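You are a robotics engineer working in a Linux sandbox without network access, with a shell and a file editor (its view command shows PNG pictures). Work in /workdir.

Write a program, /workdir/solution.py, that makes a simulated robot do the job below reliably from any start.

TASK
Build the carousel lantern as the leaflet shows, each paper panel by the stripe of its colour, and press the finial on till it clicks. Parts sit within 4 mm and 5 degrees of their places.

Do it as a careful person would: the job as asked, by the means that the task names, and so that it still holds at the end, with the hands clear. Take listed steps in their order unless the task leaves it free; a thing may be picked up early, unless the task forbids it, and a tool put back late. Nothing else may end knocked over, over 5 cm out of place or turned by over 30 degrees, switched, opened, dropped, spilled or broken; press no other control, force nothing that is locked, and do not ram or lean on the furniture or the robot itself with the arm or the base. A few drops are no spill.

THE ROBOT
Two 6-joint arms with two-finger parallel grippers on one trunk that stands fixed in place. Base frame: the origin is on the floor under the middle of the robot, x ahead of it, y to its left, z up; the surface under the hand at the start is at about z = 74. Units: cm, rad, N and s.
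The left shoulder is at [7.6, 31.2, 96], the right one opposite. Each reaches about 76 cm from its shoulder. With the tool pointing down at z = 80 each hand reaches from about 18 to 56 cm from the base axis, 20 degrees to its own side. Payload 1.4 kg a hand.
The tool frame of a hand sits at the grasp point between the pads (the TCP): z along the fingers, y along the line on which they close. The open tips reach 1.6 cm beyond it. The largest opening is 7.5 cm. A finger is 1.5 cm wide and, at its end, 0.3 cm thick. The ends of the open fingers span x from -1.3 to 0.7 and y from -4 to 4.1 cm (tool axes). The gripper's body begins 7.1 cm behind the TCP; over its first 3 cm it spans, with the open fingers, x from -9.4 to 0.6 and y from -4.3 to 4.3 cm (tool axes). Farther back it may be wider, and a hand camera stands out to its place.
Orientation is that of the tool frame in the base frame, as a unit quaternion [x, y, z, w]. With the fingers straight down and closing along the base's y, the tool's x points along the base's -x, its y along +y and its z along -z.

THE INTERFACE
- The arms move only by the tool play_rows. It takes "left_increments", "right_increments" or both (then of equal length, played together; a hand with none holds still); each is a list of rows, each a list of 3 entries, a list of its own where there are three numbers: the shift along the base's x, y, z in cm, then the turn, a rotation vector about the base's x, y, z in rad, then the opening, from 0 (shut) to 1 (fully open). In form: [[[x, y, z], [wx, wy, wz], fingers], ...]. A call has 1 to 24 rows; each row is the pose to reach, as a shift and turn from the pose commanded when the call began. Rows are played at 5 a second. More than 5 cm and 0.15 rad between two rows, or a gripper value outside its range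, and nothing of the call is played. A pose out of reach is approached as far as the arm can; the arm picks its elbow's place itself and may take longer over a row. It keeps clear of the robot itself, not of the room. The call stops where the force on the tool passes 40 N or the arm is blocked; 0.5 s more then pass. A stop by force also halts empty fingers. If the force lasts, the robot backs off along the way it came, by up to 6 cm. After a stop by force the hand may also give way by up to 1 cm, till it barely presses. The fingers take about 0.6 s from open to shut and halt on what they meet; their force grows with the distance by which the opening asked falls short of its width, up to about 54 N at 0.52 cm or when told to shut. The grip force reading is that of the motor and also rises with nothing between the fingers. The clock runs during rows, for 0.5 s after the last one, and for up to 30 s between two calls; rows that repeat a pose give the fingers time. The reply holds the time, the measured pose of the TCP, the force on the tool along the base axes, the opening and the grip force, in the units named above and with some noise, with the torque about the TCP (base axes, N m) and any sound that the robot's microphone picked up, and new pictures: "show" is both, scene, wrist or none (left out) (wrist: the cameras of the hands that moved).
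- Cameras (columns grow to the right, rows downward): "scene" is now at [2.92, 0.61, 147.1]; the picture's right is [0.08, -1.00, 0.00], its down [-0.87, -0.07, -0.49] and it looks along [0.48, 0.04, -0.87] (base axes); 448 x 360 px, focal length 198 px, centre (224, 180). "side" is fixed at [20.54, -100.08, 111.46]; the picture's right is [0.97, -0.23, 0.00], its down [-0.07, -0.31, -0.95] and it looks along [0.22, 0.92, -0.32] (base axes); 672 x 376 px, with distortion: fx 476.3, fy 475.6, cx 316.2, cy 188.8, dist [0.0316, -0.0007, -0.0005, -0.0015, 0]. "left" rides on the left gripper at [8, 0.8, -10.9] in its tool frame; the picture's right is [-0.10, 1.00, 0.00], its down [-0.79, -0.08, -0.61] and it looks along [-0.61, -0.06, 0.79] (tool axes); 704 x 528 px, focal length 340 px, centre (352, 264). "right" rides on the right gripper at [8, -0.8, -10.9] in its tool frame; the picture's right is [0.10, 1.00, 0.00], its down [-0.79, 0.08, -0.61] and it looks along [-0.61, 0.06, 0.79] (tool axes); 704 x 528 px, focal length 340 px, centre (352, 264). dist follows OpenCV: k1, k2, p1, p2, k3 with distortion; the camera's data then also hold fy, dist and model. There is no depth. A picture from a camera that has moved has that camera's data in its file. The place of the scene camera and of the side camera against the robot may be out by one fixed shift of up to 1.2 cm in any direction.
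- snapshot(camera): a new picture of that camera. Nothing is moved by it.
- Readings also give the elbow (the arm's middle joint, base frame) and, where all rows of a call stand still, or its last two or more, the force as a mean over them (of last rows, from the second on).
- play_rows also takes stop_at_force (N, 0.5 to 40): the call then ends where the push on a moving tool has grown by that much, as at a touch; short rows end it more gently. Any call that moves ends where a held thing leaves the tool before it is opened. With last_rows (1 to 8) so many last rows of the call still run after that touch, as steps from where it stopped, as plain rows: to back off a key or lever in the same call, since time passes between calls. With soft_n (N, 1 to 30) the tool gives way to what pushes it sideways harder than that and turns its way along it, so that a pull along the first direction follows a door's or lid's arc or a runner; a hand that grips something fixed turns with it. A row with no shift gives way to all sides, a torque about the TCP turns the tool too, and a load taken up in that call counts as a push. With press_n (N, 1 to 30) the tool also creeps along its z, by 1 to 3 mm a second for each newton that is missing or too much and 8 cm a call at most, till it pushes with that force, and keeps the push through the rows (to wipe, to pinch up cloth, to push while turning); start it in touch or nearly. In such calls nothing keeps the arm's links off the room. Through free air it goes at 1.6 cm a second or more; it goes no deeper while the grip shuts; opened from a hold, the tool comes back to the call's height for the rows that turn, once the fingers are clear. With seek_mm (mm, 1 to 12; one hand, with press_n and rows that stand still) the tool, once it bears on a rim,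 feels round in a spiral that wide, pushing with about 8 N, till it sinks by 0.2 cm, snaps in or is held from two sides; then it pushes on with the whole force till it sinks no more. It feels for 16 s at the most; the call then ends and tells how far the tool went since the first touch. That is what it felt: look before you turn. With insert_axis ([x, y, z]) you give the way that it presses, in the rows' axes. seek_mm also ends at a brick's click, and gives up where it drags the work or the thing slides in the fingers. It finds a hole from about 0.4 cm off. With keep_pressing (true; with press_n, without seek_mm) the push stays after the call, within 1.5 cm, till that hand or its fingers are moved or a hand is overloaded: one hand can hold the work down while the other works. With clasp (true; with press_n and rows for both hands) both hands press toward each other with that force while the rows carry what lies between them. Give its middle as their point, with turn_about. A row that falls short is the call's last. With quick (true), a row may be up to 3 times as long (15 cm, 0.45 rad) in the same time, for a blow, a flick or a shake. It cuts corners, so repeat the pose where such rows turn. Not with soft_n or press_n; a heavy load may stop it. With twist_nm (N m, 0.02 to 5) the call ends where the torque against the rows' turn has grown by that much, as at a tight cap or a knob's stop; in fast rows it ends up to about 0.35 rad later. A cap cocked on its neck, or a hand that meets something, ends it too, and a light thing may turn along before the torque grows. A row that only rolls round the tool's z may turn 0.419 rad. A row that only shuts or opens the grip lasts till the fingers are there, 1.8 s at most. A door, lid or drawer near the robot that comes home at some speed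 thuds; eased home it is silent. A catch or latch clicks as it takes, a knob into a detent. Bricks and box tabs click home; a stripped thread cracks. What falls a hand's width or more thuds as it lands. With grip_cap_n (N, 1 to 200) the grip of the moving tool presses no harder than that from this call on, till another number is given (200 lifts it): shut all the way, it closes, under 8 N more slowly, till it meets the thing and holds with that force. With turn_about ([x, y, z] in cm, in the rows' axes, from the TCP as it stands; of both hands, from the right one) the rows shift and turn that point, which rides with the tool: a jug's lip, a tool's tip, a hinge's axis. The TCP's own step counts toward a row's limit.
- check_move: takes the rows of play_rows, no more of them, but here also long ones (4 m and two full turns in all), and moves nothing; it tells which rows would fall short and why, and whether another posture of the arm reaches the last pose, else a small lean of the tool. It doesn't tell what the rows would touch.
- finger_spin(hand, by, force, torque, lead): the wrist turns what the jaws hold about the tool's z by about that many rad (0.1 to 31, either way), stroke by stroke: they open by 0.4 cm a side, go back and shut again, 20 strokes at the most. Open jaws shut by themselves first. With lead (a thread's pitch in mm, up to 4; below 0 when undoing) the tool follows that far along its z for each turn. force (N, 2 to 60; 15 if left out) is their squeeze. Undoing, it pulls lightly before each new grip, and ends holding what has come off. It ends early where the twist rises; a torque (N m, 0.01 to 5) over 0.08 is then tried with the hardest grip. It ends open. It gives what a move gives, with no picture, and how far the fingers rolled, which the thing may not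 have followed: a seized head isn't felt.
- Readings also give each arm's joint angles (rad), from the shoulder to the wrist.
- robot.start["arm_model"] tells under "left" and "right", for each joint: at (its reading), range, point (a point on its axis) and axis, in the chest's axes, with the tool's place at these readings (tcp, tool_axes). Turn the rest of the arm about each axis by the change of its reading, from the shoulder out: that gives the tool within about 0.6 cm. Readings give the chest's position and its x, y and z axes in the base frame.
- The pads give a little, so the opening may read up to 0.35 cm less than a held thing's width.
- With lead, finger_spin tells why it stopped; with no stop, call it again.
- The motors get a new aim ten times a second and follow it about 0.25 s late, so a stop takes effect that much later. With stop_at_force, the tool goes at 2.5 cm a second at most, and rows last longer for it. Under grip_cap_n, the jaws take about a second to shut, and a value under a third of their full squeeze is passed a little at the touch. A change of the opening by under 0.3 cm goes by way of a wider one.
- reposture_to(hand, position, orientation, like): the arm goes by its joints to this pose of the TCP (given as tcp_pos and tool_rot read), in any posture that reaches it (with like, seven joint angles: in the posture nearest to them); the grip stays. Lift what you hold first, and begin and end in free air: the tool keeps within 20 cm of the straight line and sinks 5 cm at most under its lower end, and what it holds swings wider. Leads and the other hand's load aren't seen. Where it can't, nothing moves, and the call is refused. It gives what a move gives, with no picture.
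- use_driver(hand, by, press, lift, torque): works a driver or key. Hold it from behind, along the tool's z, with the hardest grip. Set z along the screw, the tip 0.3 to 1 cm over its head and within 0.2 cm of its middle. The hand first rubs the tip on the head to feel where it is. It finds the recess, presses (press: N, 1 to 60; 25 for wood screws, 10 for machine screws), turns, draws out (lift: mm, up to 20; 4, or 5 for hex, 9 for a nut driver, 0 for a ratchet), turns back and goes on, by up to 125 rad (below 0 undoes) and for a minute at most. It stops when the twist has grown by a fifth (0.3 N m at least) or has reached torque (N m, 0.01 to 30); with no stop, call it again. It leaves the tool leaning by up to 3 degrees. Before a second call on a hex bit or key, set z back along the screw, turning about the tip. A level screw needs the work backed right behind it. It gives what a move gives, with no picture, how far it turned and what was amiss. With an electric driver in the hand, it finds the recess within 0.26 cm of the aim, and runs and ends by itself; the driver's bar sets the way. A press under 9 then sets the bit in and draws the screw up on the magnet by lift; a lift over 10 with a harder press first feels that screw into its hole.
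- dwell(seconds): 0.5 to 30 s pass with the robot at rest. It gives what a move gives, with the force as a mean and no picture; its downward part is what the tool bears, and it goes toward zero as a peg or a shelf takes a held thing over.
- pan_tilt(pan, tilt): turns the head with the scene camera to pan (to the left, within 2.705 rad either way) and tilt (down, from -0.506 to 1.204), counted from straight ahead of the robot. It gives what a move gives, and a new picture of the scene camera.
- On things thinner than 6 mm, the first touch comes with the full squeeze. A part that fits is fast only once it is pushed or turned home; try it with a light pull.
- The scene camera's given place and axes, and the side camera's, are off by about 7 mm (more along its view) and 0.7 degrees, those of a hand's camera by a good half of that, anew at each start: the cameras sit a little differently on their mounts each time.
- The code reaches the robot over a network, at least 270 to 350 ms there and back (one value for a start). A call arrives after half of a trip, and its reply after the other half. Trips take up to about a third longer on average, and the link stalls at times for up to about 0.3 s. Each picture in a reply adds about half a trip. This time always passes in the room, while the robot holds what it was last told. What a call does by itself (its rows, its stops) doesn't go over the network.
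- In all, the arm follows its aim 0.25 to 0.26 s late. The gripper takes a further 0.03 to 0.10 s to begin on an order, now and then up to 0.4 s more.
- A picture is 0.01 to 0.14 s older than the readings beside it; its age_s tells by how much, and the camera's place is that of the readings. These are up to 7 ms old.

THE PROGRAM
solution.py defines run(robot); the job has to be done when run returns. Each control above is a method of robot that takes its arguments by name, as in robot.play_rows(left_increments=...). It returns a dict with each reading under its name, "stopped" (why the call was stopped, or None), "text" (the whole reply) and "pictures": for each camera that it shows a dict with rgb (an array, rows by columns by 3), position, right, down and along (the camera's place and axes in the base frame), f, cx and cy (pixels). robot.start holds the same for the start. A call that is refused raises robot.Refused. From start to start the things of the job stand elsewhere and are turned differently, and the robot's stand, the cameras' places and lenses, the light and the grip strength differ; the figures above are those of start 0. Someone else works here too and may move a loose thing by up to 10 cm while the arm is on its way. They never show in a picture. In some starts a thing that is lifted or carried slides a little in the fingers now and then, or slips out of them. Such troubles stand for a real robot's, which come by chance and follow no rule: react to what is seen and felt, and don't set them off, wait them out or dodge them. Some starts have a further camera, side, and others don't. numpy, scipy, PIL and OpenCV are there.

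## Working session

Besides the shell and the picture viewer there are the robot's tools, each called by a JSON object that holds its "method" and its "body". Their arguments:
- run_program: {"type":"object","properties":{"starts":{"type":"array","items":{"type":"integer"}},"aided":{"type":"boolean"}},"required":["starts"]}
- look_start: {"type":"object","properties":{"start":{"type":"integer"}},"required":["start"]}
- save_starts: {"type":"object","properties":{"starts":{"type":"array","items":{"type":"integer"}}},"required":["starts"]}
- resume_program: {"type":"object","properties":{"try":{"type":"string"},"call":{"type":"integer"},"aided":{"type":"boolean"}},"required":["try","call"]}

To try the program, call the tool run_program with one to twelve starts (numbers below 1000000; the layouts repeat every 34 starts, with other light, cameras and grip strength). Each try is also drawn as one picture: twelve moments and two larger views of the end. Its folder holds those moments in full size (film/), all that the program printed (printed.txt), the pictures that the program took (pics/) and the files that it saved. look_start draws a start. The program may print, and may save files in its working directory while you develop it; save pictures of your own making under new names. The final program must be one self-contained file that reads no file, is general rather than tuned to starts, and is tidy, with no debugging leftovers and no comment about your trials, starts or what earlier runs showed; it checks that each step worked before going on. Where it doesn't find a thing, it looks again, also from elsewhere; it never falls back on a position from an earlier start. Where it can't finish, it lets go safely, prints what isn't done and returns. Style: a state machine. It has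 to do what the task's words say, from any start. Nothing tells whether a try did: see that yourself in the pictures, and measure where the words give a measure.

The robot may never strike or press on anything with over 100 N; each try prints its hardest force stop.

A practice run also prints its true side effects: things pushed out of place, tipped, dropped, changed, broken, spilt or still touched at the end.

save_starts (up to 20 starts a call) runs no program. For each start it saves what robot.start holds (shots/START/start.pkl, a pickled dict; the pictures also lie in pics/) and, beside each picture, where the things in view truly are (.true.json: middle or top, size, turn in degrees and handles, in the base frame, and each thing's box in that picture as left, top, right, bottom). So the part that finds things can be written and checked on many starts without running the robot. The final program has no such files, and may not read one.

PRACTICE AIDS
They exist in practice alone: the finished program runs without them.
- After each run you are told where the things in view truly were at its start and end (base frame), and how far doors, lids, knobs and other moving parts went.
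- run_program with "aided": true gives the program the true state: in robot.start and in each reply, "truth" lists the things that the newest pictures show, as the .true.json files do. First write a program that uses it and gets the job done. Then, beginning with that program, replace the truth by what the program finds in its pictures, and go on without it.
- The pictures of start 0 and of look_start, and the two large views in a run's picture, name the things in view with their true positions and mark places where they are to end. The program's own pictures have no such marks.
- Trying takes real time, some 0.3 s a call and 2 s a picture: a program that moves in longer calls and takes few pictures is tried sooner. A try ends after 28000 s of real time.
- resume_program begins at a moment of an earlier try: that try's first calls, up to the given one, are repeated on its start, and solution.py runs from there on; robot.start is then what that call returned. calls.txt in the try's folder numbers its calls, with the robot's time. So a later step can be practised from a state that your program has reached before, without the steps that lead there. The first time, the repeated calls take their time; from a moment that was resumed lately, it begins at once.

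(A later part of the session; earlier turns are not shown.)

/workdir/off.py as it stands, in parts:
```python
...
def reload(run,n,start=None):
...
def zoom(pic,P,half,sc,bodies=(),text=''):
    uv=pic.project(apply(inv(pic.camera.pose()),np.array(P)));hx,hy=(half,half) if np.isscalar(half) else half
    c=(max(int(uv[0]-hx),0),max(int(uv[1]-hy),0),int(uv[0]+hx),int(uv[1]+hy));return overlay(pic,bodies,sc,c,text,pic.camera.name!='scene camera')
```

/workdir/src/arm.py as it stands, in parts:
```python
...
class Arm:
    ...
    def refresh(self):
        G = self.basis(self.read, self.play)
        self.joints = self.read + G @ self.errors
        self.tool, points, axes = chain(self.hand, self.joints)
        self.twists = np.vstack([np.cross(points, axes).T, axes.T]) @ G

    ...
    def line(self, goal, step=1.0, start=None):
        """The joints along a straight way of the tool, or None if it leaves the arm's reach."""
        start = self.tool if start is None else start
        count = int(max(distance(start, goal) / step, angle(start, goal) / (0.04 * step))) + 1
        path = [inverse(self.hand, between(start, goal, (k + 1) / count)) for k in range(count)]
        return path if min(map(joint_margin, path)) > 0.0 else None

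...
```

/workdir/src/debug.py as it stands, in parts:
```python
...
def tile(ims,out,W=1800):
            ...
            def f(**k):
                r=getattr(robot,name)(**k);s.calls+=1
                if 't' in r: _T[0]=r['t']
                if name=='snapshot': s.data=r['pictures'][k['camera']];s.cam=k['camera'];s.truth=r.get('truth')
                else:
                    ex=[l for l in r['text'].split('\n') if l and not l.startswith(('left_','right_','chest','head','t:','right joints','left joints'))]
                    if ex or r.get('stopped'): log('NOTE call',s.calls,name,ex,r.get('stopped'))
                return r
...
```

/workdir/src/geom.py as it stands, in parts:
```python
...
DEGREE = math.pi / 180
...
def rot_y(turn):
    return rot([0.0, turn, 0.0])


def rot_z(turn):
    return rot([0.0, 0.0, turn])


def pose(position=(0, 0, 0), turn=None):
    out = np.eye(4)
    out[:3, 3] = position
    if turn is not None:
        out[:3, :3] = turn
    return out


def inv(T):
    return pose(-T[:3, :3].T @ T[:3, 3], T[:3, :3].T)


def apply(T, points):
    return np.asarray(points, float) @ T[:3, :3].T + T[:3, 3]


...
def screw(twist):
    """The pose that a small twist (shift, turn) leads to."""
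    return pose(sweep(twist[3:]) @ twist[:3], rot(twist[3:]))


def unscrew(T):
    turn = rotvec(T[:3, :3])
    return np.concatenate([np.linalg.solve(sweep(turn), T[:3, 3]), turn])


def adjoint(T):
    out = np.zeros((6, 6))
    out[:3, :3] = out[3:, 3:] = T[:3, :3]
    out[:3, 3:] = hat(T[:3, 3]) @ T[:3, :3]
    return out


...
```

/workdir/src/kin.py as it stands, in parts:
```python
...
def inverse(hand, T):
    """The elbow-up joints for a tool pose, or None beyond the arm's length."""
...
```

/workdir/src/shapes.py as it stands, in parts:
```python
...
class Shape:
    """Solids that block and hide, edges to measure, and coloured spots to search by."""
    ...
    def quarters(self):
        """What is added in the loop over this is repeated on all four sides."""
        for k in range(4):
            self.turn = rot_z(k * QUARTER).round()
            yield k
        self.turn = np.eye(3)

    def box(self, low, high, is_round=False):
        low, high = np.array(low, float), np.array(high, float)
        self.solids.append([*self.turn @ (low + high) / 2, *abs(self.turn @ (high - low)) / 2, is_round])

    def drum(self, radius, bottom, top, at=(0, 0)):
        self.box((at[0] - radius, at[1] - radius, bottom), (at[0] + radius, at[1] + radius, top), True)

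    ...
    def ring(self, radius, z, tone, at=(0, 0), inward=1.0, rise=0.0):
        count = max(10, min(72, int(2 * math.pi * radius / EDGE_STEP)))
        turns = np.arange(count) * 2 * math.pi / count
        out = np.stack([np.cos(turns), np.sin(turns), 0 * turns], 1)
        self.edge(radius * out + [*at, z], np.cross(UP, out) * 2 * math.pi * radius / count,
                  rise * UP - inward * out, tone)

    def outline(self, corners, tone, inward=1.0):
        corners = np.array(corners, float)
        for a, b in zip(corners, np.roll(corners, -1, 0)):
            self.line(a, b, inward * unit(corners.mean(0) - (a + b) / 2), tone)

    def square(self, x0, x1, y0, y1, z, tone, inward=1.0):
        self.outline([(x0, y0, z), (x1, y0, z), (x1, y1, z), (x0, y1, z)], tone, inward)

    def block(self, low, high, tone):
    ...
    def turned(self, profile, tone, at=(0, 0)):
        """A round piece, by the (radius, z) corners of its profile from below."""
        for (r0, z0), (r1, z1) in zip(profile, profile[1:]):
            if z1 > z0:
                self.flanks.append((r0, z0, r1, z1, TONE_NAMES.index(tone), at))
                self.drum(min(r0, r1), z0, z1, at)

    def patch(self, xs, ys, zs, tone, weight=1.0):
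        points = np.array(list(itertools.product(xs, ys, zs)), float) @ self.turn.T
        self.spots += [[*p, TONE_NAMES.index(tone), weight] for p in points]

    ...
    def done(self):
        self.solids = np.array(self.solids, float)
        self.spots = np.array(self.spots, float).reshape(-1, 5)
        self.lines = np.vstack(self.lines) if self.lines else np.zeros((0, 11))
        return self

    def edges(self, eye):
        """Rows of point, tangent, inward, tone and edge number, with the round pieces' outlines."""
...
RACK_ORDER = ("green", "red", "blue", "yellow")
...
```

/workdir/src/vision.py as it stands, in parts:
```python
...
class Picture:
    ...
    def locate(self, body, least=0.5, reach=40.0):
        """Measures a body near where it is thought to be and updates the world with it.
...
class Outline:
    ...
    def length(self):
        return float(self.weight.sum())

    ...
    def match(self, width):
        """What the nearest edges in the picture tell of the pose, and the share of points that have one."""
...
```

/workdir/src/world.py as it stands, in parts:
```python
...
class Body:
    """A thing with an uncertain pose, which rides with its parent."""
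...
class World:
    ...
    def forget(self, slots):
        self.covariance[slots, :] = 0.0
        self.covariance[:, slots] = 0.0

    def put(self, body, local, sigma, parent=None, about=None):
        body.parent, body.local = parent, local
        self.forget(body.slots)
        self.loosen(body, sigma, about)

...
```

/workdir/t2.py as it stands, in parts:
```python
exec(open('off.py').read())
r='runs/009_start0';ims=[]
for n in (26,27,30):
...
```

View /workdir/v/a.png

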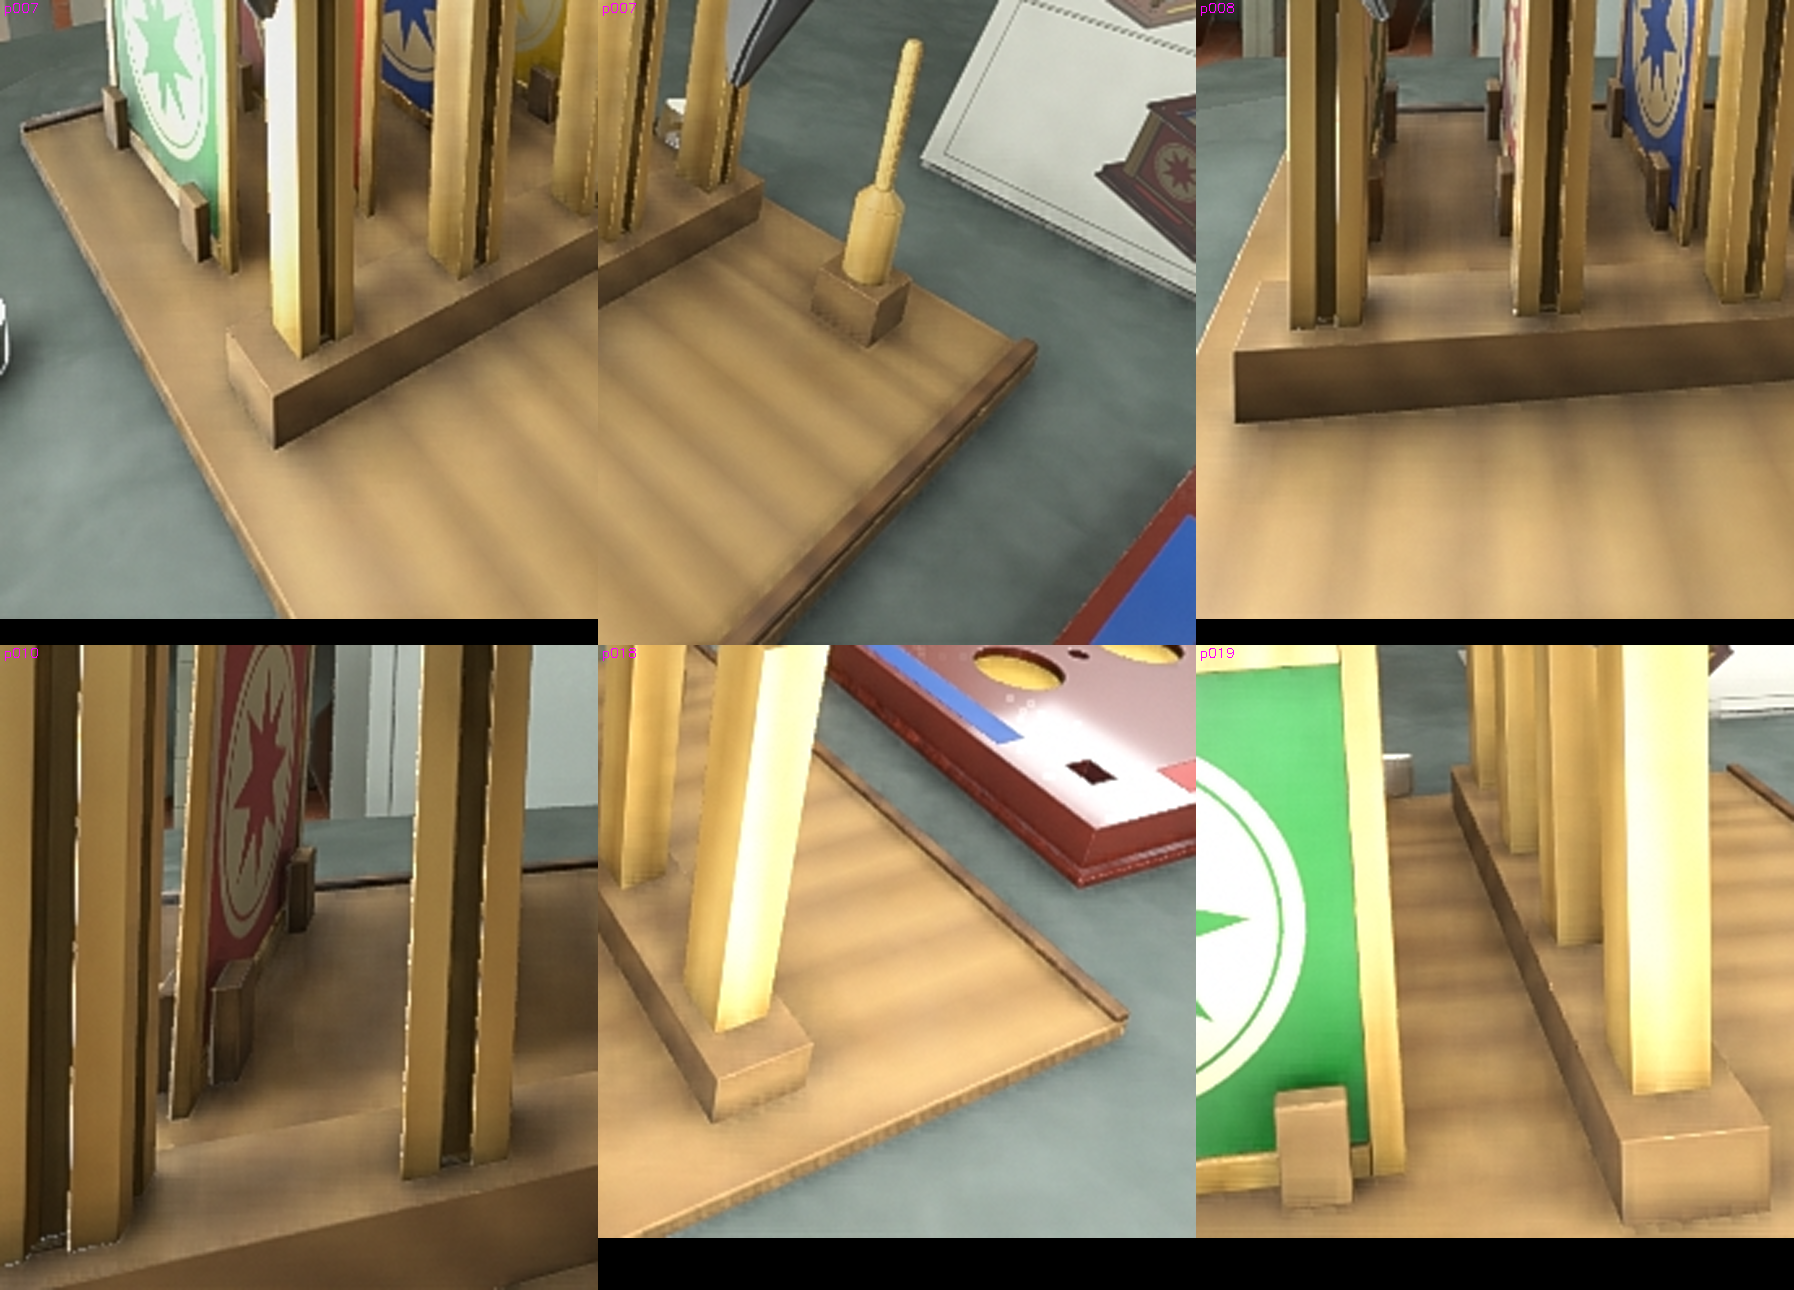

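```bash
cd /workdir && cat > ba.py <<'E'
# bundle adjustment of part dimensions: free camera per picture, body poses, dims in D
exec(open('off.py').read())
D={}
class BA:
    def __init__(s,shots,makers,free,sig_body={},cam_sig=(.5,.02),share=True):
        # shots: [(run,n)], makers: name->fn() ; body poses are shared between pictures (from the first picture) unless share=False
        s.makers,s.free=makers,free;s.P=[];s.T={};s.T0={};s.sig=sig_body;s.cam_sig=cam_sig;s.D0=dict(D)
        for i,(r,n) in enumerate(shots):
            p,B=reload(r,n);s.P.append(dict(p=p,B=B,C=p.camera.pose(),C0=p.camera.pose(),n=n,key={k:(k if share else (k,i)) for k in makers}))
            for k,key in s.P[-1]['key'].items():
                if key not in s.T and k in B: s.T[key]=B[k].pose();s.T0[key]=s.T[key].copy()
    def sync(s):
        S={k:f() for k,f in s.makers.items()}
        for v in s.P:
            w=v['p'].world;cam=v['p'].camera
            if cam.parent is not None:
                arm=cam.parent;arm.read=arm.read+inverse(arm.hand,v['C']@inv(cam.local))-arm.joints;arm.refresh()
            else: cam.local=v['C']
            for k in s.makers:
                if k not in v['B']: v['B'][k]=Body(w,k)
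                b=v['B'][k];b.parent=None;b.local=s.T[v['key'][k]];b.shape=S[k]
        return S
    def step(s,width,use=None,dims=True):
        S=s.sync();free=s.free if dims else [];keys=list(s.T);n=6*len(s.P)+6*len(keys)+len(free);H=np.zeros((n,n));g=np.zeros(n);S2=[]
        for d in free:
            D[d]+=1e-5;S2.append({k:f() for k,f in s.makers.items()});D[d]-=1e-5
        s.found={}
        for i,v in enumerate(s.P):
            p=v['p']
            for k in s.makers:
                if use and k not in use: continue
                b=v['B'][k];seen=inv(v['C'])@b.pose();o=p.outline(b,seen)
                if o.length()<25: continue
                s.found[v['n'],k]=o.match(width)[2];eye=inv(seen)[:3,3];E=b.shape.edges(eye)
                idx=cKDTree(E[:,[0,1,2,10]]).query(o.edges[:,[0,1,2,10]])[1];J=np.zeros((len(idx),n))
                J[:,6*i:6*i+6]=-o.rows@adjoint(inv(seen));j=6*len(s.P)+6*keys.index(v['key'][k]);J[:,j:j+6]=o.rows
                for m,S1 in enumerate(S2):
                    E1=S1[k].edges(eye)
                    if E1.shape==E.shape: J[:,n-len(free)+m]=((E1[idx,:3]-E[idx,:3])/1e-5*o.rows[:,:3]).sum(1)
                w=o.weight*o.sure/(1+(o.miss/(.6*width))**2)**2/(4*.35**2);R=np.column_stack([J,o.miss])
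                sh=np.zeros((o.number.max()+1,n+1));np.add.at(sh,o.number,R*w[:,None])
                t=(R.T*w)@R-(sh.T/(np.bincount(o.number,w)+1/.25**2))@sh;H+=t[:n,:n];g+=t[:n,n]
        def prior(j,sig,e): 
            k=np.arange(j,j+len(sig));H[k,k]+=1/np.square(sig);g[k]+=e/np.square(sig)
        for i,v in enumerate(s.P): prior(6*i,np.repeat(s.cam_sig,3),unscrew(inv(v['C'])@v['C0']))
        for i,k in enumerate(keys): prior(6*len(s.P)+6*i,np.array(s.sig.get(k if isinstance(k,str) else k[0],[.2,.2,.1,.02,.02,.02])),unscrew(inv(s.T[k])@s.T0[k]))
        if free: prior(n-len(free),np.full(len(free),.15),np.array([s.D0[d]-D[d] for d in free]))
        C=np.linalg.inv(H);x=C@g
        for i,v in enumerate(s.P): v['C']=v['C']@screw(x[6*i:6*i+6])
        for i,k in enumerate(keys): s.T[k]=s.T[k]@screw(x[6*len(s.P)+6*i:][:6])
        for m,d in enumerate(free): D[d]+=x[n-len(free)+m]
        s.sd=dict(zip(free,np.sqrt(np.diag(C))[n-len(free):]));s.sync()
    def report(s):
        print(' '.join('%s=%.3f(%.0f)'%(d,D[d],1000*s.sd[d]) for d in s.free))
        for v in s.P: print(v['n'],' '.join('%s %.2f'%(k,f) for (n,k),f in s.found.items() if n==v['n']))
E
cat > t3.py <<'E'
exec(open('ba.py').read())
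D.update(bx=12.5,by=16.5,rw=.5,rh=.35,barx=10.3,bary=1.6,barz=2.1,blk=1.2,blkz=2.0,cy=4.6,cw=.75,c0=.3,c1=.8,cz=2.5,pw=.9,gw=.26,ph=13.,pinr=.33,pinz=.7,pinr2=.12,pinz2=1.3,
 H=6.55,Z=12.8,T=.2,fw=.7,fb=.7,ft=.7,px=.02,sr=.8,sz=2.8,sz2=3.2,nr=.33,nz=8.8,nz2=9.1,nr2=.2)
def rack():
    d=type('d',(),D);s=Shape()
    s.block((-d.bx,-d.by,-.8),(d.bx,d.by,0),'any')
    for y in (-1,1): s.block((-d.bx,y*(d.by-d.rw/2)-d.rw/2,0),(d.bx,y*(d.by-d.rw/2)+d.rw/2,d.rh),'any')
    s.block((-d.barx,-4-d.bary,0),(d.barx,-4+d.bary,d.barz),'any')
    s.block((8.7-d.blk,-11.5-d.blk,0),(8.7+d.blk,-11.5+d.blk,d.blkz),'any')
    for k in range(4):
        for y in (8.5-d.cy,8.5+d.cy):
            x=-8.7+5.8*k
            s.block((x+d.c0,y-d.cw,0),(x+d.c1,y+d.cw,d.cz),'any');s.block((x-d.c1,y-d.cw,0),(x-d.c0,y+d.cw,d.cz),'any')
    return s.done()
def post():
    d=type('d',(),D);s=Shape()
    s.block((-d.pw,-d.pw,0),(d.pw,d.pw,d.ph),'any')
    for side in (-1,1):
        s.line((d.pw,d.gw*side,0),(d.pw,d.gw*side,d.ph),(0,side,0),'any');s.line((d.gw*side,-d.pw,0),(d.gw*side,-d.pw,d.ph),(side,0,0),'any')
    s.turned([(d.pinr,d.ph),(d.pinr,d.ph+d.pinz),(d.pinr2,d.ph+d.pinz2)],'any');return s.done()
def panel(c):
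    d=type('d',(),D);s=Shape();s.block((-d.T,-d.H,0),(d.T,d.H,d.Z),'any')
    for x in (-d.T,d.T): s.outline([(x,-d.H+d.fw,d.fb),(x,d.H-d.fw,d.fb),(x,d.H-d.fw,d.Z-d.ft),(x,-d.H+d.fw,d.Z-d.ft)],c)
    return s.done()
def spindle():
    d=type('d',(),D);s=Shape();s.turned([(d.sr,0),(d.sr,d.sz),(d.nr,d.sz2),(d.nr,d.nz),(d.nr2,d.nz2)],'any');s.ring(d.sr,0,'any',rise=1);s.ring(d.nr2,d.nz2,'any',rise=-1);return s.done()
M=dict(base=base_shape,rack=rack,spindle=spindle,**{f'post{k}':post for k in range(4)},**{c:(lambda c=c:panel(c)) for c in RACK_ORDER})
r='runs/009_start0';free=[k for k in D if k not in('pw','ph','px')]
sig=dict(base=[.05,.05,.002,1e-4,1e-4,.005],rack=[.1,.1,.002,1e-4,1e-4,.005],**{f'post{k}':[.05,.05,.02,.004,.004,.01] for k in range(4)},**{c:[.1,.1,.003,.001,.03,.01] for c in RACK_ORDER})
b=BA([(r,n) for n in (7,8,9,10,17,18,19,21)],M,free,sig)
R0=pose([41.5,19.5,74.8]);b.T0['rack']=R0.copy();b.T['rack']=R0.copy()
for k in range(4):
    b.T[f'post{k}']=R0@pose([-8.7+5.8*k,-4,2.1]);b.T[RACK_ORDER[k]]=R0@pose([-8.65+5.8*k,8.5,0],rot_y(.02))
b.T['spindle']=R0@pose([8.7,-11.5,2.1]);b.T['base']=pose([43.1,-11.4,76.8],rot_z(-4*DEGREE));b.T0={k:v.copy() for k,v in b.T.items()}
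# coarse: whole rack as a rigid body per picture
def merged():
    s=Shape();s.solids=[];S={k:f() for k,f in M.items()};L=[];n=0
    for k in M:
        if k=='spindle': continue
        T=b.T[k];l=S[k].lines.copy();l[:,:3]=apply(T,l[:,:3])-[41.5,19.5,75];l[:,3:6]=l[:,3:6]@T[:3,:3].T;l[:,6:9]=l[:,6:9]@T[:3,:3].T;l[:,10]+=n;n=l[:,10].max()+1
        if k!='base': L.append(l);so=S[k].solids.copy();so[:,:3]=apply(T,so[:,:3])-[41.5,19.5,75];s.solids+=list(so)
    s.lines=L;return s.done()
ms=merged()
for v in b.P:
    p=v['p'];w=p.world
    for k in M: v['B'][k].shape=None
    q=Body(w,'m',ms);w.put(q,pose([41.5,19.5,75]),[.4,.4,.3,.015,.015,.015]);w.forget(p.camera.slots);w.forget(p.camera.parent.slots)
    print(v['n'],p.locate(q,0),end='; ');v['C']=pose([41.5,19.5,75])@inv(q.pose())@p.camera.pose();v['C0']=v['C'].copy();q.shape=None
for wd in (3,3,2.5,2,2,1.5,1.5,1.2,1,1,.8,.8): b.step(wd)
b.report()
for k in M: print(k,unscrew(inv(b.T0[k])@b.T[k]))
tile([zoom(v['p'],[40,20,80],(170,150),2.5,[v['B'][k] for k in M]) for v in (b.P[0],b.P[5])]+[zoom(v['p'],[47,12,80],(170,150),2.5,[v['B'][k] for k in M]) for v in (b.P[1],b.P[3])],'v/a.png')
E
time python t3.py
```

```text
7 0.9150668485109684; 8 0.8856072376090448; 9 0.9297394500580991; 10 0.911373060978679; 17 0.8312033820783479; 18 0.8402003856817456; 19 0.852119525310541; 21 0.730030346543366; bx=12.503(7) by=16.474(8) rw=0.507(9) rh=0.324(10) barx=10.373(8) bary=1.582(4) barz=1.988(8) blk=1.200(150) blkz=1.991(11) cy=4.506(5) cw=0.786(4) c0=0.321(6) c1=0.810(5) cz=2.479(8) gw=0.253(3) pinr=0.362(4) pinz=0.884(23) pinr2=0.160(63) pinz2=1.318(136) H=6.548(5) Z=12.834(9) T=0.156(3) fw=0.783(5) fb=0.869(16) ft=0.796(7) sr=0.803(5) sz=2.934(24) sz2=3.547(24) nr=0.299(5) nz=8.904(53) nz2=9.153(21) nr2=0.170(14)
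7 base 1.00 rack 0.91 spindle 0.76 post0 0.98 post1 0.97 post2 0.97 post3 1.00 green 0.83 red 0.89 blue 0.94 yellow 0.93
8 rack 0.92 spindle 0.99 post0 0.97 post1 0.92 post2 0.97 post3 0.96 green 0.35 red 0.64 blue 0.92 yellow 0.81
9 rack 0.95 spindle 0.97 post0 0.88 post1 0.98 post2 0.96 post3 0.96 red 0.91 blue 0.97 yellow 0.88
10 rack 0.92 spindle 0.97 post1 0.97 post2 0.97 post3 0.97 red 0.82 yellow 0.80
17 base 0.75 rack 0.91 spindle 0.90 post0 0.96 post1 0.94 post2 0.96 post3 0.97 green 0.92 red 1.00 blue 0.99 yellow 0.94
18 base 0.72 rack 0.93 post0 0.99 post1 0.96 post2 0.97 post3 0.97 green 0.95 red 0.98 blue 0.96 yellow 0.94
19 base 0.93 rack 0.94 post0 0.97 post1 0.99 post2 0.97 post3 0.95 green 0.88 red 0.95 blue 0.66
21 base 0.94 rack 0.92 spindle 0.96 post0 0.94 post1 0.88 post2 0.85 post3 0.96 green 0.88 red 0.91 blue 0.90 yellow 0.83
base [-0.011 -0.032  0.    -0.    -0.     0.008]
rack [ 0.019  0.013  0.002 -0.     0.    -0.   ]
spindle [ 0.033  0.005  0.007 -0.001 -0.001  0.   ]
post0 [ 0.003  0.003 -0.05   0.    -0.001 -0.009]
post1 [-0.006  0.003 -0.048 -0.    -0.     0.   ]
post2 [ 0.009  0.009 -0.05   0.    -0.001 -0.006]
post3 [ 0.017  0.007 -0.044 -0.    -0.001 -0.007]
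green [-0.042  0.013  0.     0.     0.002  0.001]
red [-0.022  0.013 -0.    -0.     0.002 -0.001]
blue [-0.014  0.017  0.    -0.     0.002 -0.   ]
yellow [ 0.003 -0.012 -0.    -0.     0.001 -0.003]
real	0m31.068s
user	0m43.421s
sys	0m0.876s
```

View /workdir/v/a.png

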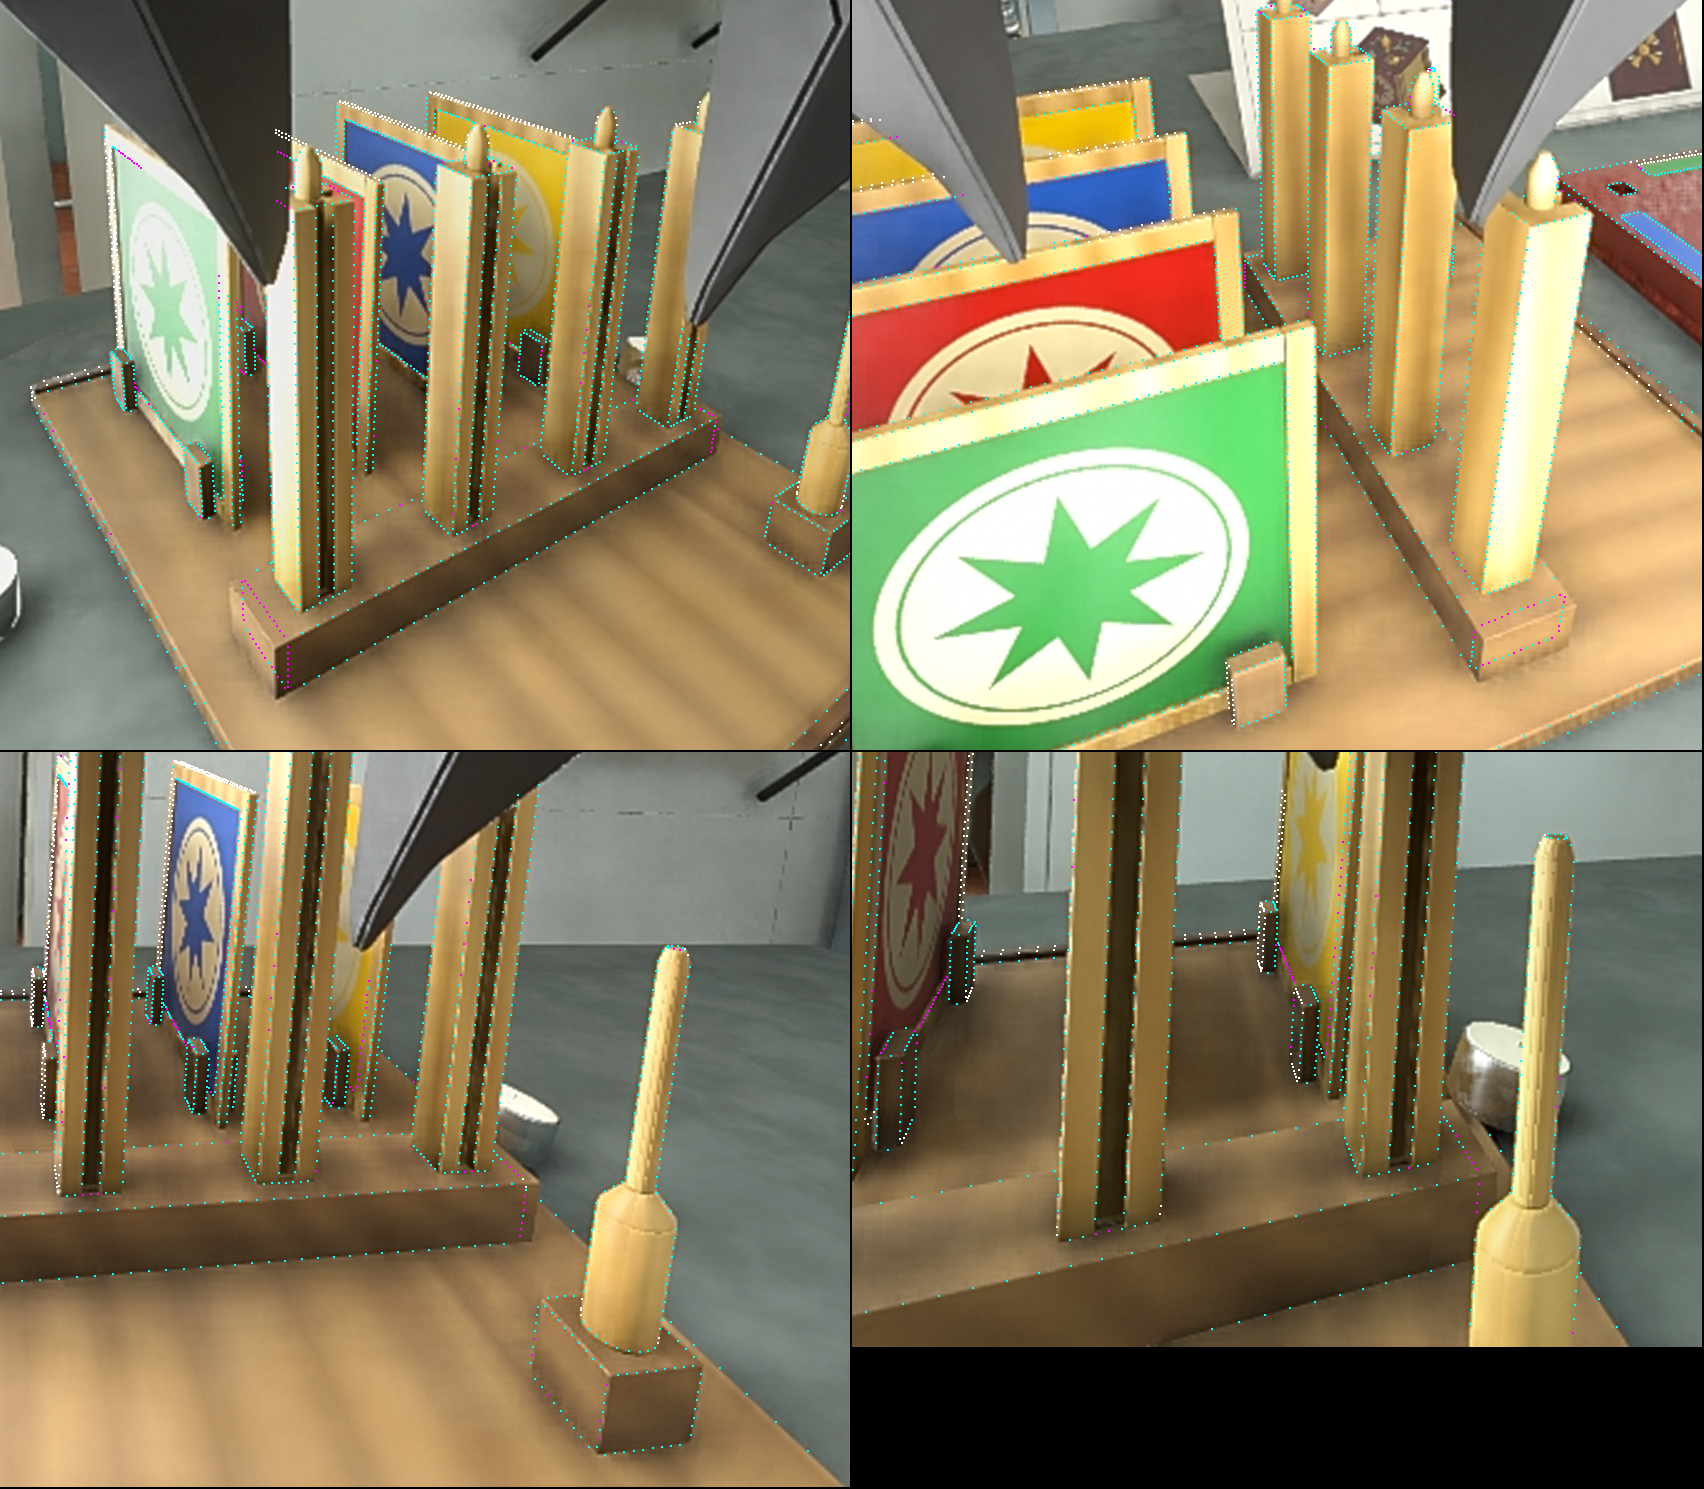

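```bash
cd /workdir && cat > t2.py <<'E'
exec(open('off.py').read())
r='runs/009_start0';ims=[]
for n,k,h,sc in ((11,'carousel',(110,100),4),(12,'carousel',(110,100),4),(13,'frame',(190,150),2.3),(14,'frame',(210,130),2.1)):
    p,B=reload(r,n);ims.append(zoom(p,B[k].pose()[:3,3]-[0,0,k=='carousel'],h,sc,[],str(n)))
tile(ims,'v/a.png')
ims=[]
for n,k,z,h,sc in ((15,'finial',2,(45,50),6),(16,'finial',2,(45,55),6),(20,'light1',1,(50,50),6),(7,'post0',13,(30,40),8),(10,'post1',13,(35,40),8),(22,'post0',13,(40,40),8)):
    p,B=reload(r,n);ims.append(zoom(p,apply(B[k].pose(),[0,0,z]),h,sc,[],str(n)))
tile(ims,'v/b.png')
E
python t2.py
```

```text
(no output)
```

View /workdir/v/a.png

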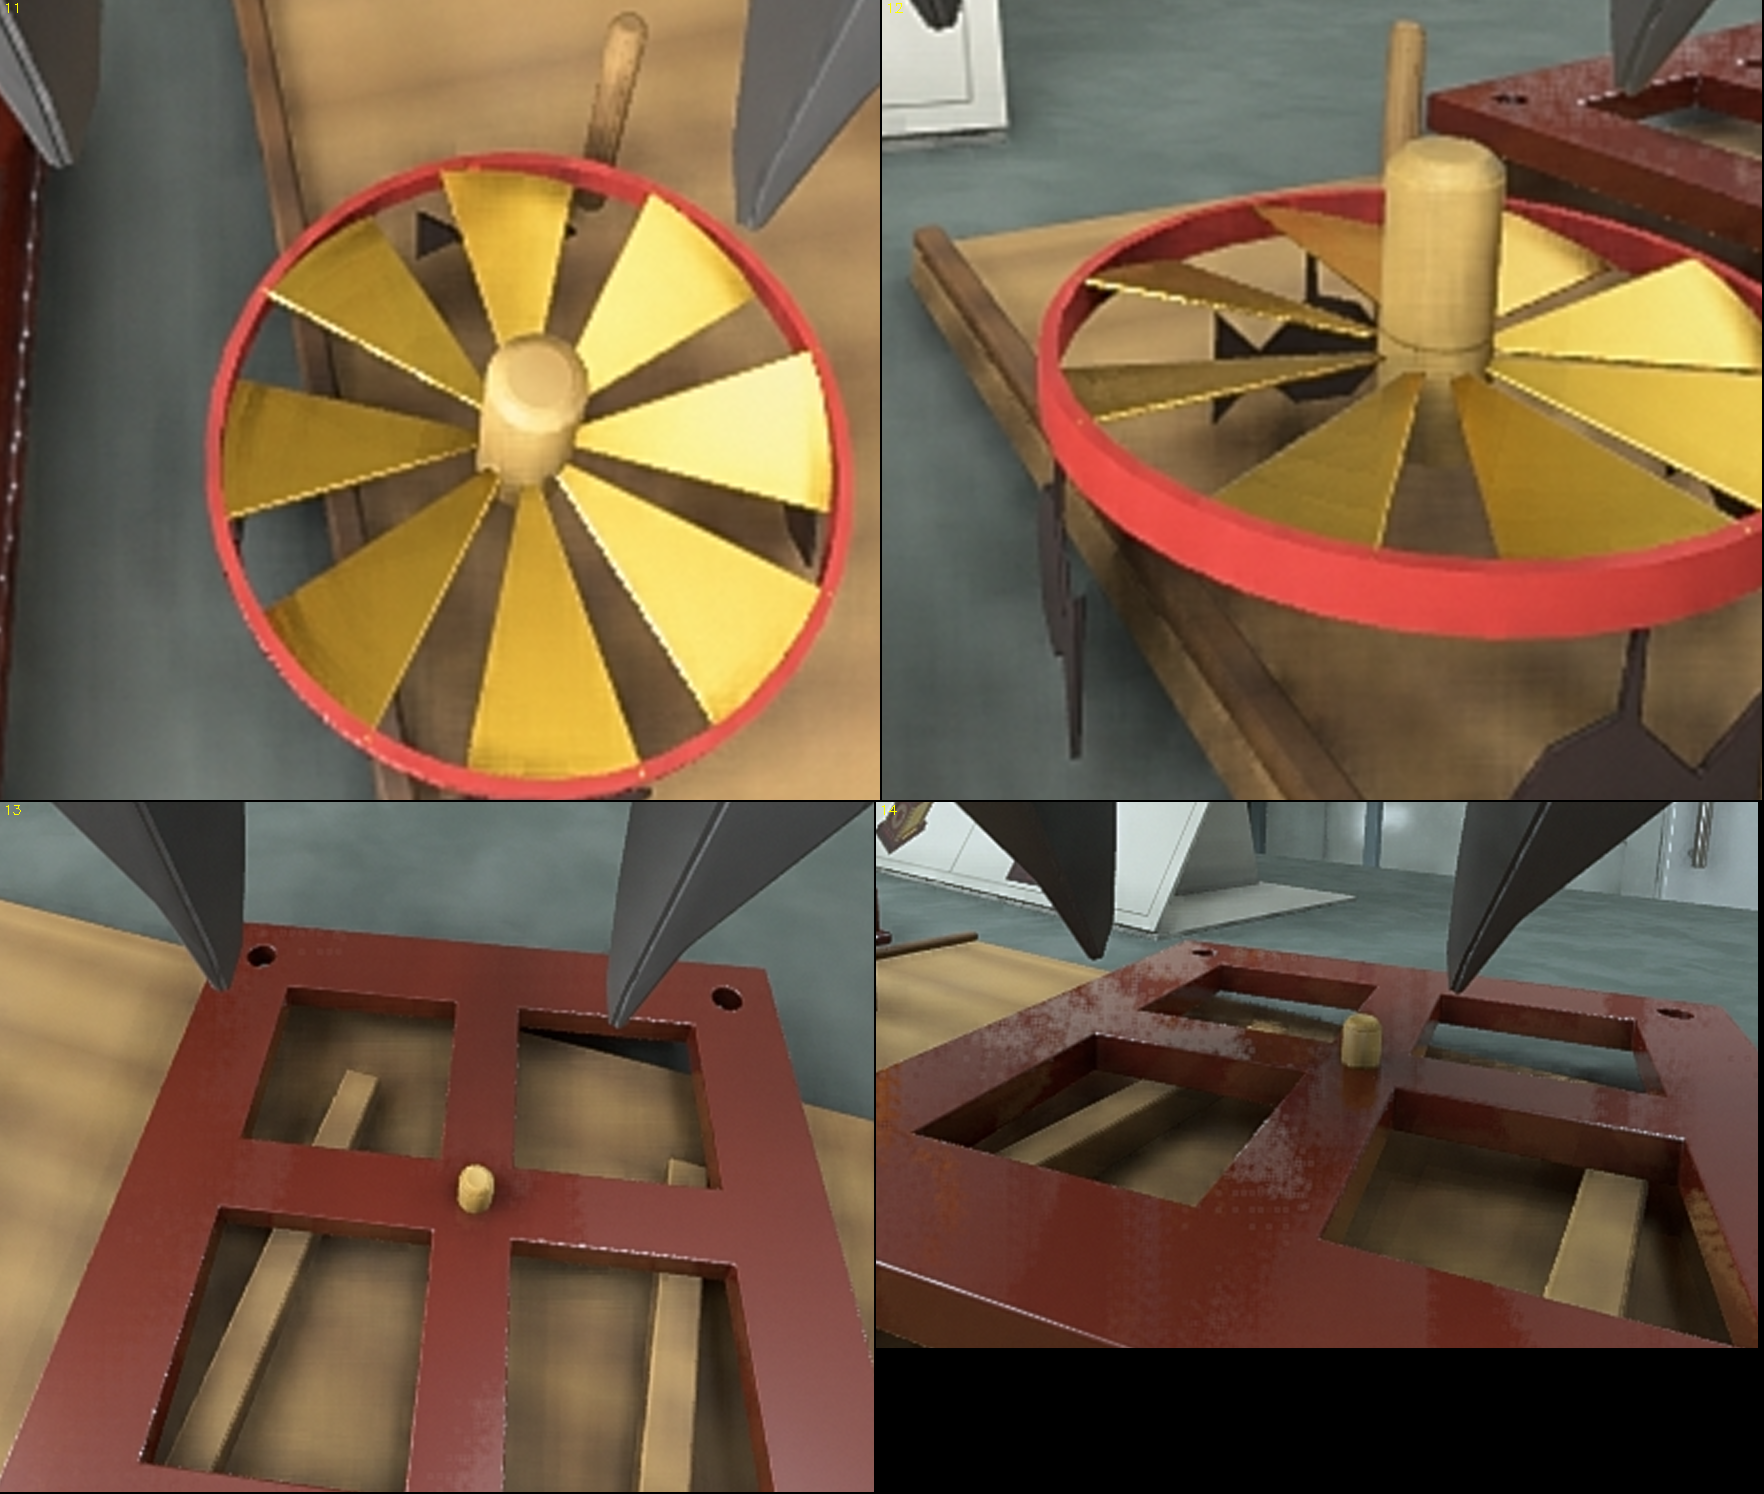

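View /workdir/v/b.png

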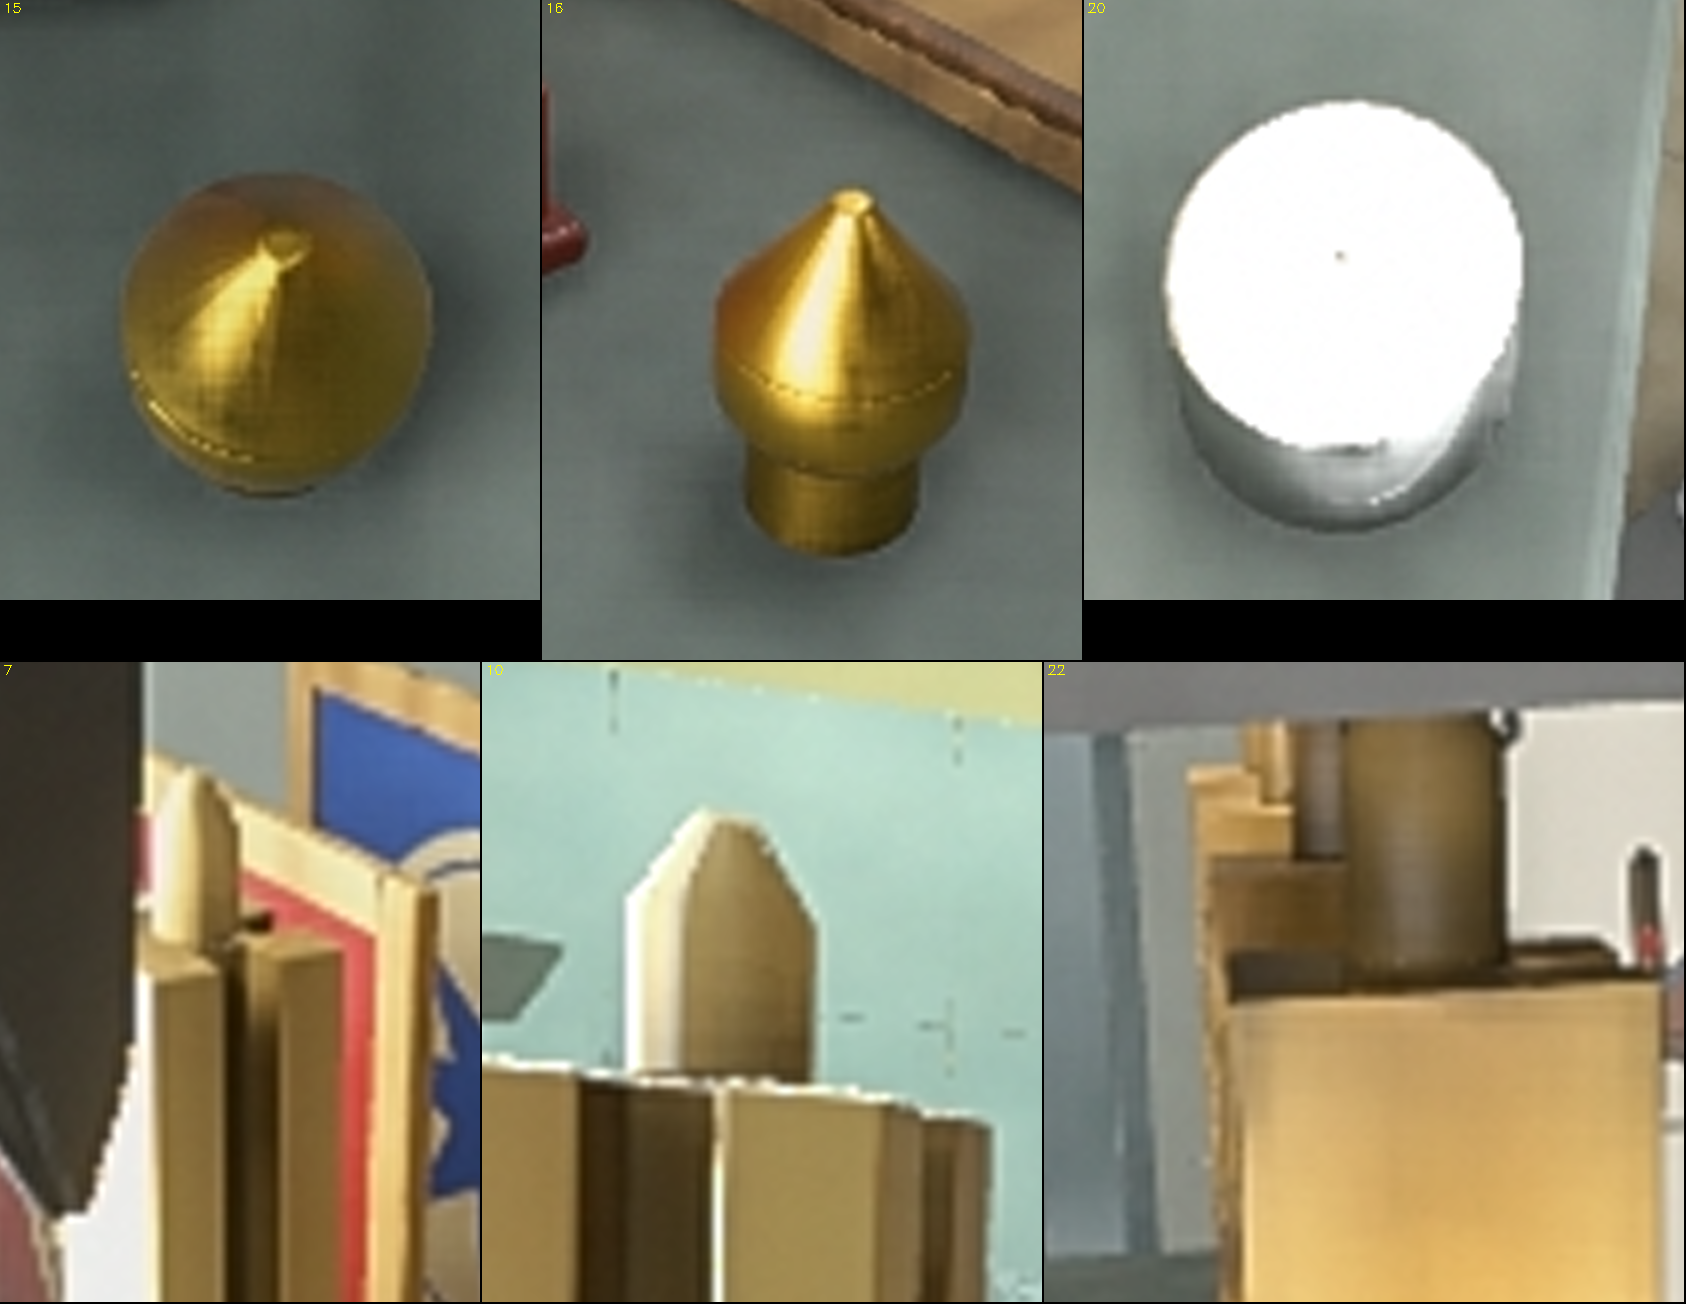

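```bash
cd /workdir && cat > t4.py <<'E'
exec(open('ba.py').read())
D.update(ri=4.5,rh=.6,kr=.7,kz=1.9,kr2=.5,kz2=2.1,fo=8.4,ft=.8,w0=1.0,w1=5.85,hr=.4,pr=.4,pz=1.6,pr2=.25,pz2=1.8,
 c0=1.0,c1=1.2,b0=1.3,bz0=1.65,b1=1.4,bz1=2.05,b2=1.3,bz2=2.4,tr=.17,lr=1.8,lz=1.5)
def car():
    d=type('d',(),D);s=Shape();s.drum(4.45,-.5,-.2)
    s.ring(4.7,0,'red',rise=-1);s.turned([(4.7,-d.rh),(4.7,0)],'red');s.ring(4.7,-d.rh,'red',rise=1);s.ring(d.ri,0,'red',inward=-1)
    s.turned([(d.kr,0),(d.kr,d.kz),(d.kr2,d.kz2)],'bamboo');s.ring(d.kr2,d.kz2,'bamboo',rise=-1);return s.done()
def frame():
    d=type('d',(),D);s=Shape()
    for _ in s.quarters():
        s.box((d.w1,-d.fo,0),(d.fo,d.fo,d.ft));s.box((0,-d.w0,0),(d.w1,d.w0,d.ft))
        s.line((d.fo,-d.fo,d.ft),(d.fo,d.fo,d.ft),(-1,0,0),'lacquer');s.line((d.fo,-d.fo,0),(d.fo,d.fo,0),(-1,0,1),'lacquer')
        s.square(d.w0,d.w1,d.w0,d.w1,d.ft,'lacquer',-1);s.square(d.w0,d.w1,d.w0,d.w1,0,'lacquer',-1);s.ring(d.hr,d.ft,'lacquer',(7,7),-1)
    s.turned([(d.pr,d.ft),(d.pr,d.pz),(d.pr2,d.pz2)],'bamboo');s.ring(d.pr2,d.pz2,'bamboo',rise=-1);s.ring(d.pr,d.ft,'bamboo',rise=1)
    s.patch([7.3],[-7.8,-5,0,5],[.8],'lacquer');return s.done()
def fin():
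    d=type('d',(),D);s=Shape();s.turned([(d.c0,0),(d.c0,d.c1),(d.b0,d.bz0),(1.4,d.bz1),(d.b2,d.bz2),(d.tr,4)],'gold');s.ring(d.c0,0,'gold',rise=1);s.ring(d.tr,4,'gold',rise=-1);return s.done()
def light():
    d=type('d',(),D);s=Shape();s.turned([(d.lr,0),(d.lr,d.lz)],'any');s.ring(d.lr,d.lz,'white');s.ring(d.lr,0,'any',rise=1);return s.done()
r='runs/009_start0';ims=[]
for name,f,ns,free,T,sig,h,sc in (('carousel',car,(11,12),'ri rh kr kz kr2 kz2',pose([41.1,-29.6,78.4]),[.3,.3,.3,.02,.02,.001],(110,100),3.5),
   ('frame',frame,(13,14),'ft w0 w1 hr pr pz pr2 pz2',pose([48.9,-48,75.7],rot_z(15*DEGREE)),[.3,.3,.1,.005,.005,.02],(200,130),2.2),
   ('finial',fin,(16,15),'c0 c1 b0 bz0 bz1 b2 bz2 tr',pose([27.7,-20.6,74]),[.3,.3,.01,.001,.001,.001],(45,55),6),
   ('light1',light,(20,7,8),'lr lz',pose([24,23.3,74]),[.3,.3,.01,.001,.001,.001],(45,55),4)):
    b=BA([(r,n) for n in ns],{name:f},free.split(),{name:sig},(.4,.01));b.T[name]=T.copy();b.T0[name]=T.copy()
    for v in b.P:
        p=v['p'];w=p.world;q=v['B'][name];q.shape=f();w.put(q,T.copy(),[.5,.5,.5,.015,.015,.015]);w.forget(p.camera.slots);w.forget(p.camera.parent.slots)
        print(v['n'],p.locate(q,0),unscrew(inv(T)@q.pose()),end='; ');v['C']=T@inv(q.pose())@p.camera.pose()
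    print()
    for wd in (4,4,3,3,2.5,2,2,1.5,1.5,1.2,1,1,.8,.8): b.step(wd)
    b.report();print(b.T[name][:3,3]);ims+=[zoom(v['p'],apply(b.T[name],[0,0,2*(name=='finial')]),h,sc,[v['B'][name]]) for v in b.P[:2]]
tile(ims,'v/a.png')
E
time python t4.py
```

```text
11 0.9584401694336165 [-0.869 -1.223 -0.621 -0.003 -0.    -0.   ]; 12 0.9393893053555407 [-0.944 -1.068  0.272 -0.014  0.002  0.   ]; 
ri=4.506(9) rh=0.609(8) kr=0.697(8) kz=1.939(111) kr2=0.470(13) kz2=2.208(14)
11 carousel 0.97
12 carousel 0.98
[ 40.654 -30.159  78.3  ]
13 0.6459918800792034 [-1.443 -1.092 -0.423 -0.007  0.011 -0.014]; 14 0.32346472128064124 [-0.075  0.241 -0.834  0.006  0.003  0.013]; 
ft=0.824(9) w0=0.894(4) w1=5.899(5) hr=0.437(8) pr=0.376(15) pz=1.606(145) pr2=0.302(19) pz2=1.839(21)
13 frame 0.93
14 frame 0.33
[ 48.593 -48.289  75.64 ]
16 0.6905651701539477 [-1.     0.415  0.437  0.002 -0.     0.   ]; 15 0.602989690988008 [-0.167 -0.115 -0.467  0.004 -0.013  0.   ]; 
c0=0.975(23) c1=1.110(63) b0=1.353(35) bz0=1.549(72) bz1=2.057(137) b2=1.375(45) bz2=2.485(66) tr=0.190(17)
16 finial 0.93
15 finial 0.69
[ 27.441 -20.536  74.   ]
20 0.9277179611061667 [ 0.262  0.26   0.373 -0.001 -0.012  0.   ]; 7 0.9407389486180945 [ 0.322  0.704  0.779  0.008 -0.001  0.   ]; 8 0.8769668946345346 [0.143 0.235 0.275 0.009 0.004 0.   ]; 
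lr=1.798(16) lz=1.572(21)
20 light1 0.92
7 light1 0.92
8 light1 0.90
[24.118 23.497 74.   ]
real	0m4.211s
user	0m5.684s
sys	0m0.307s
```

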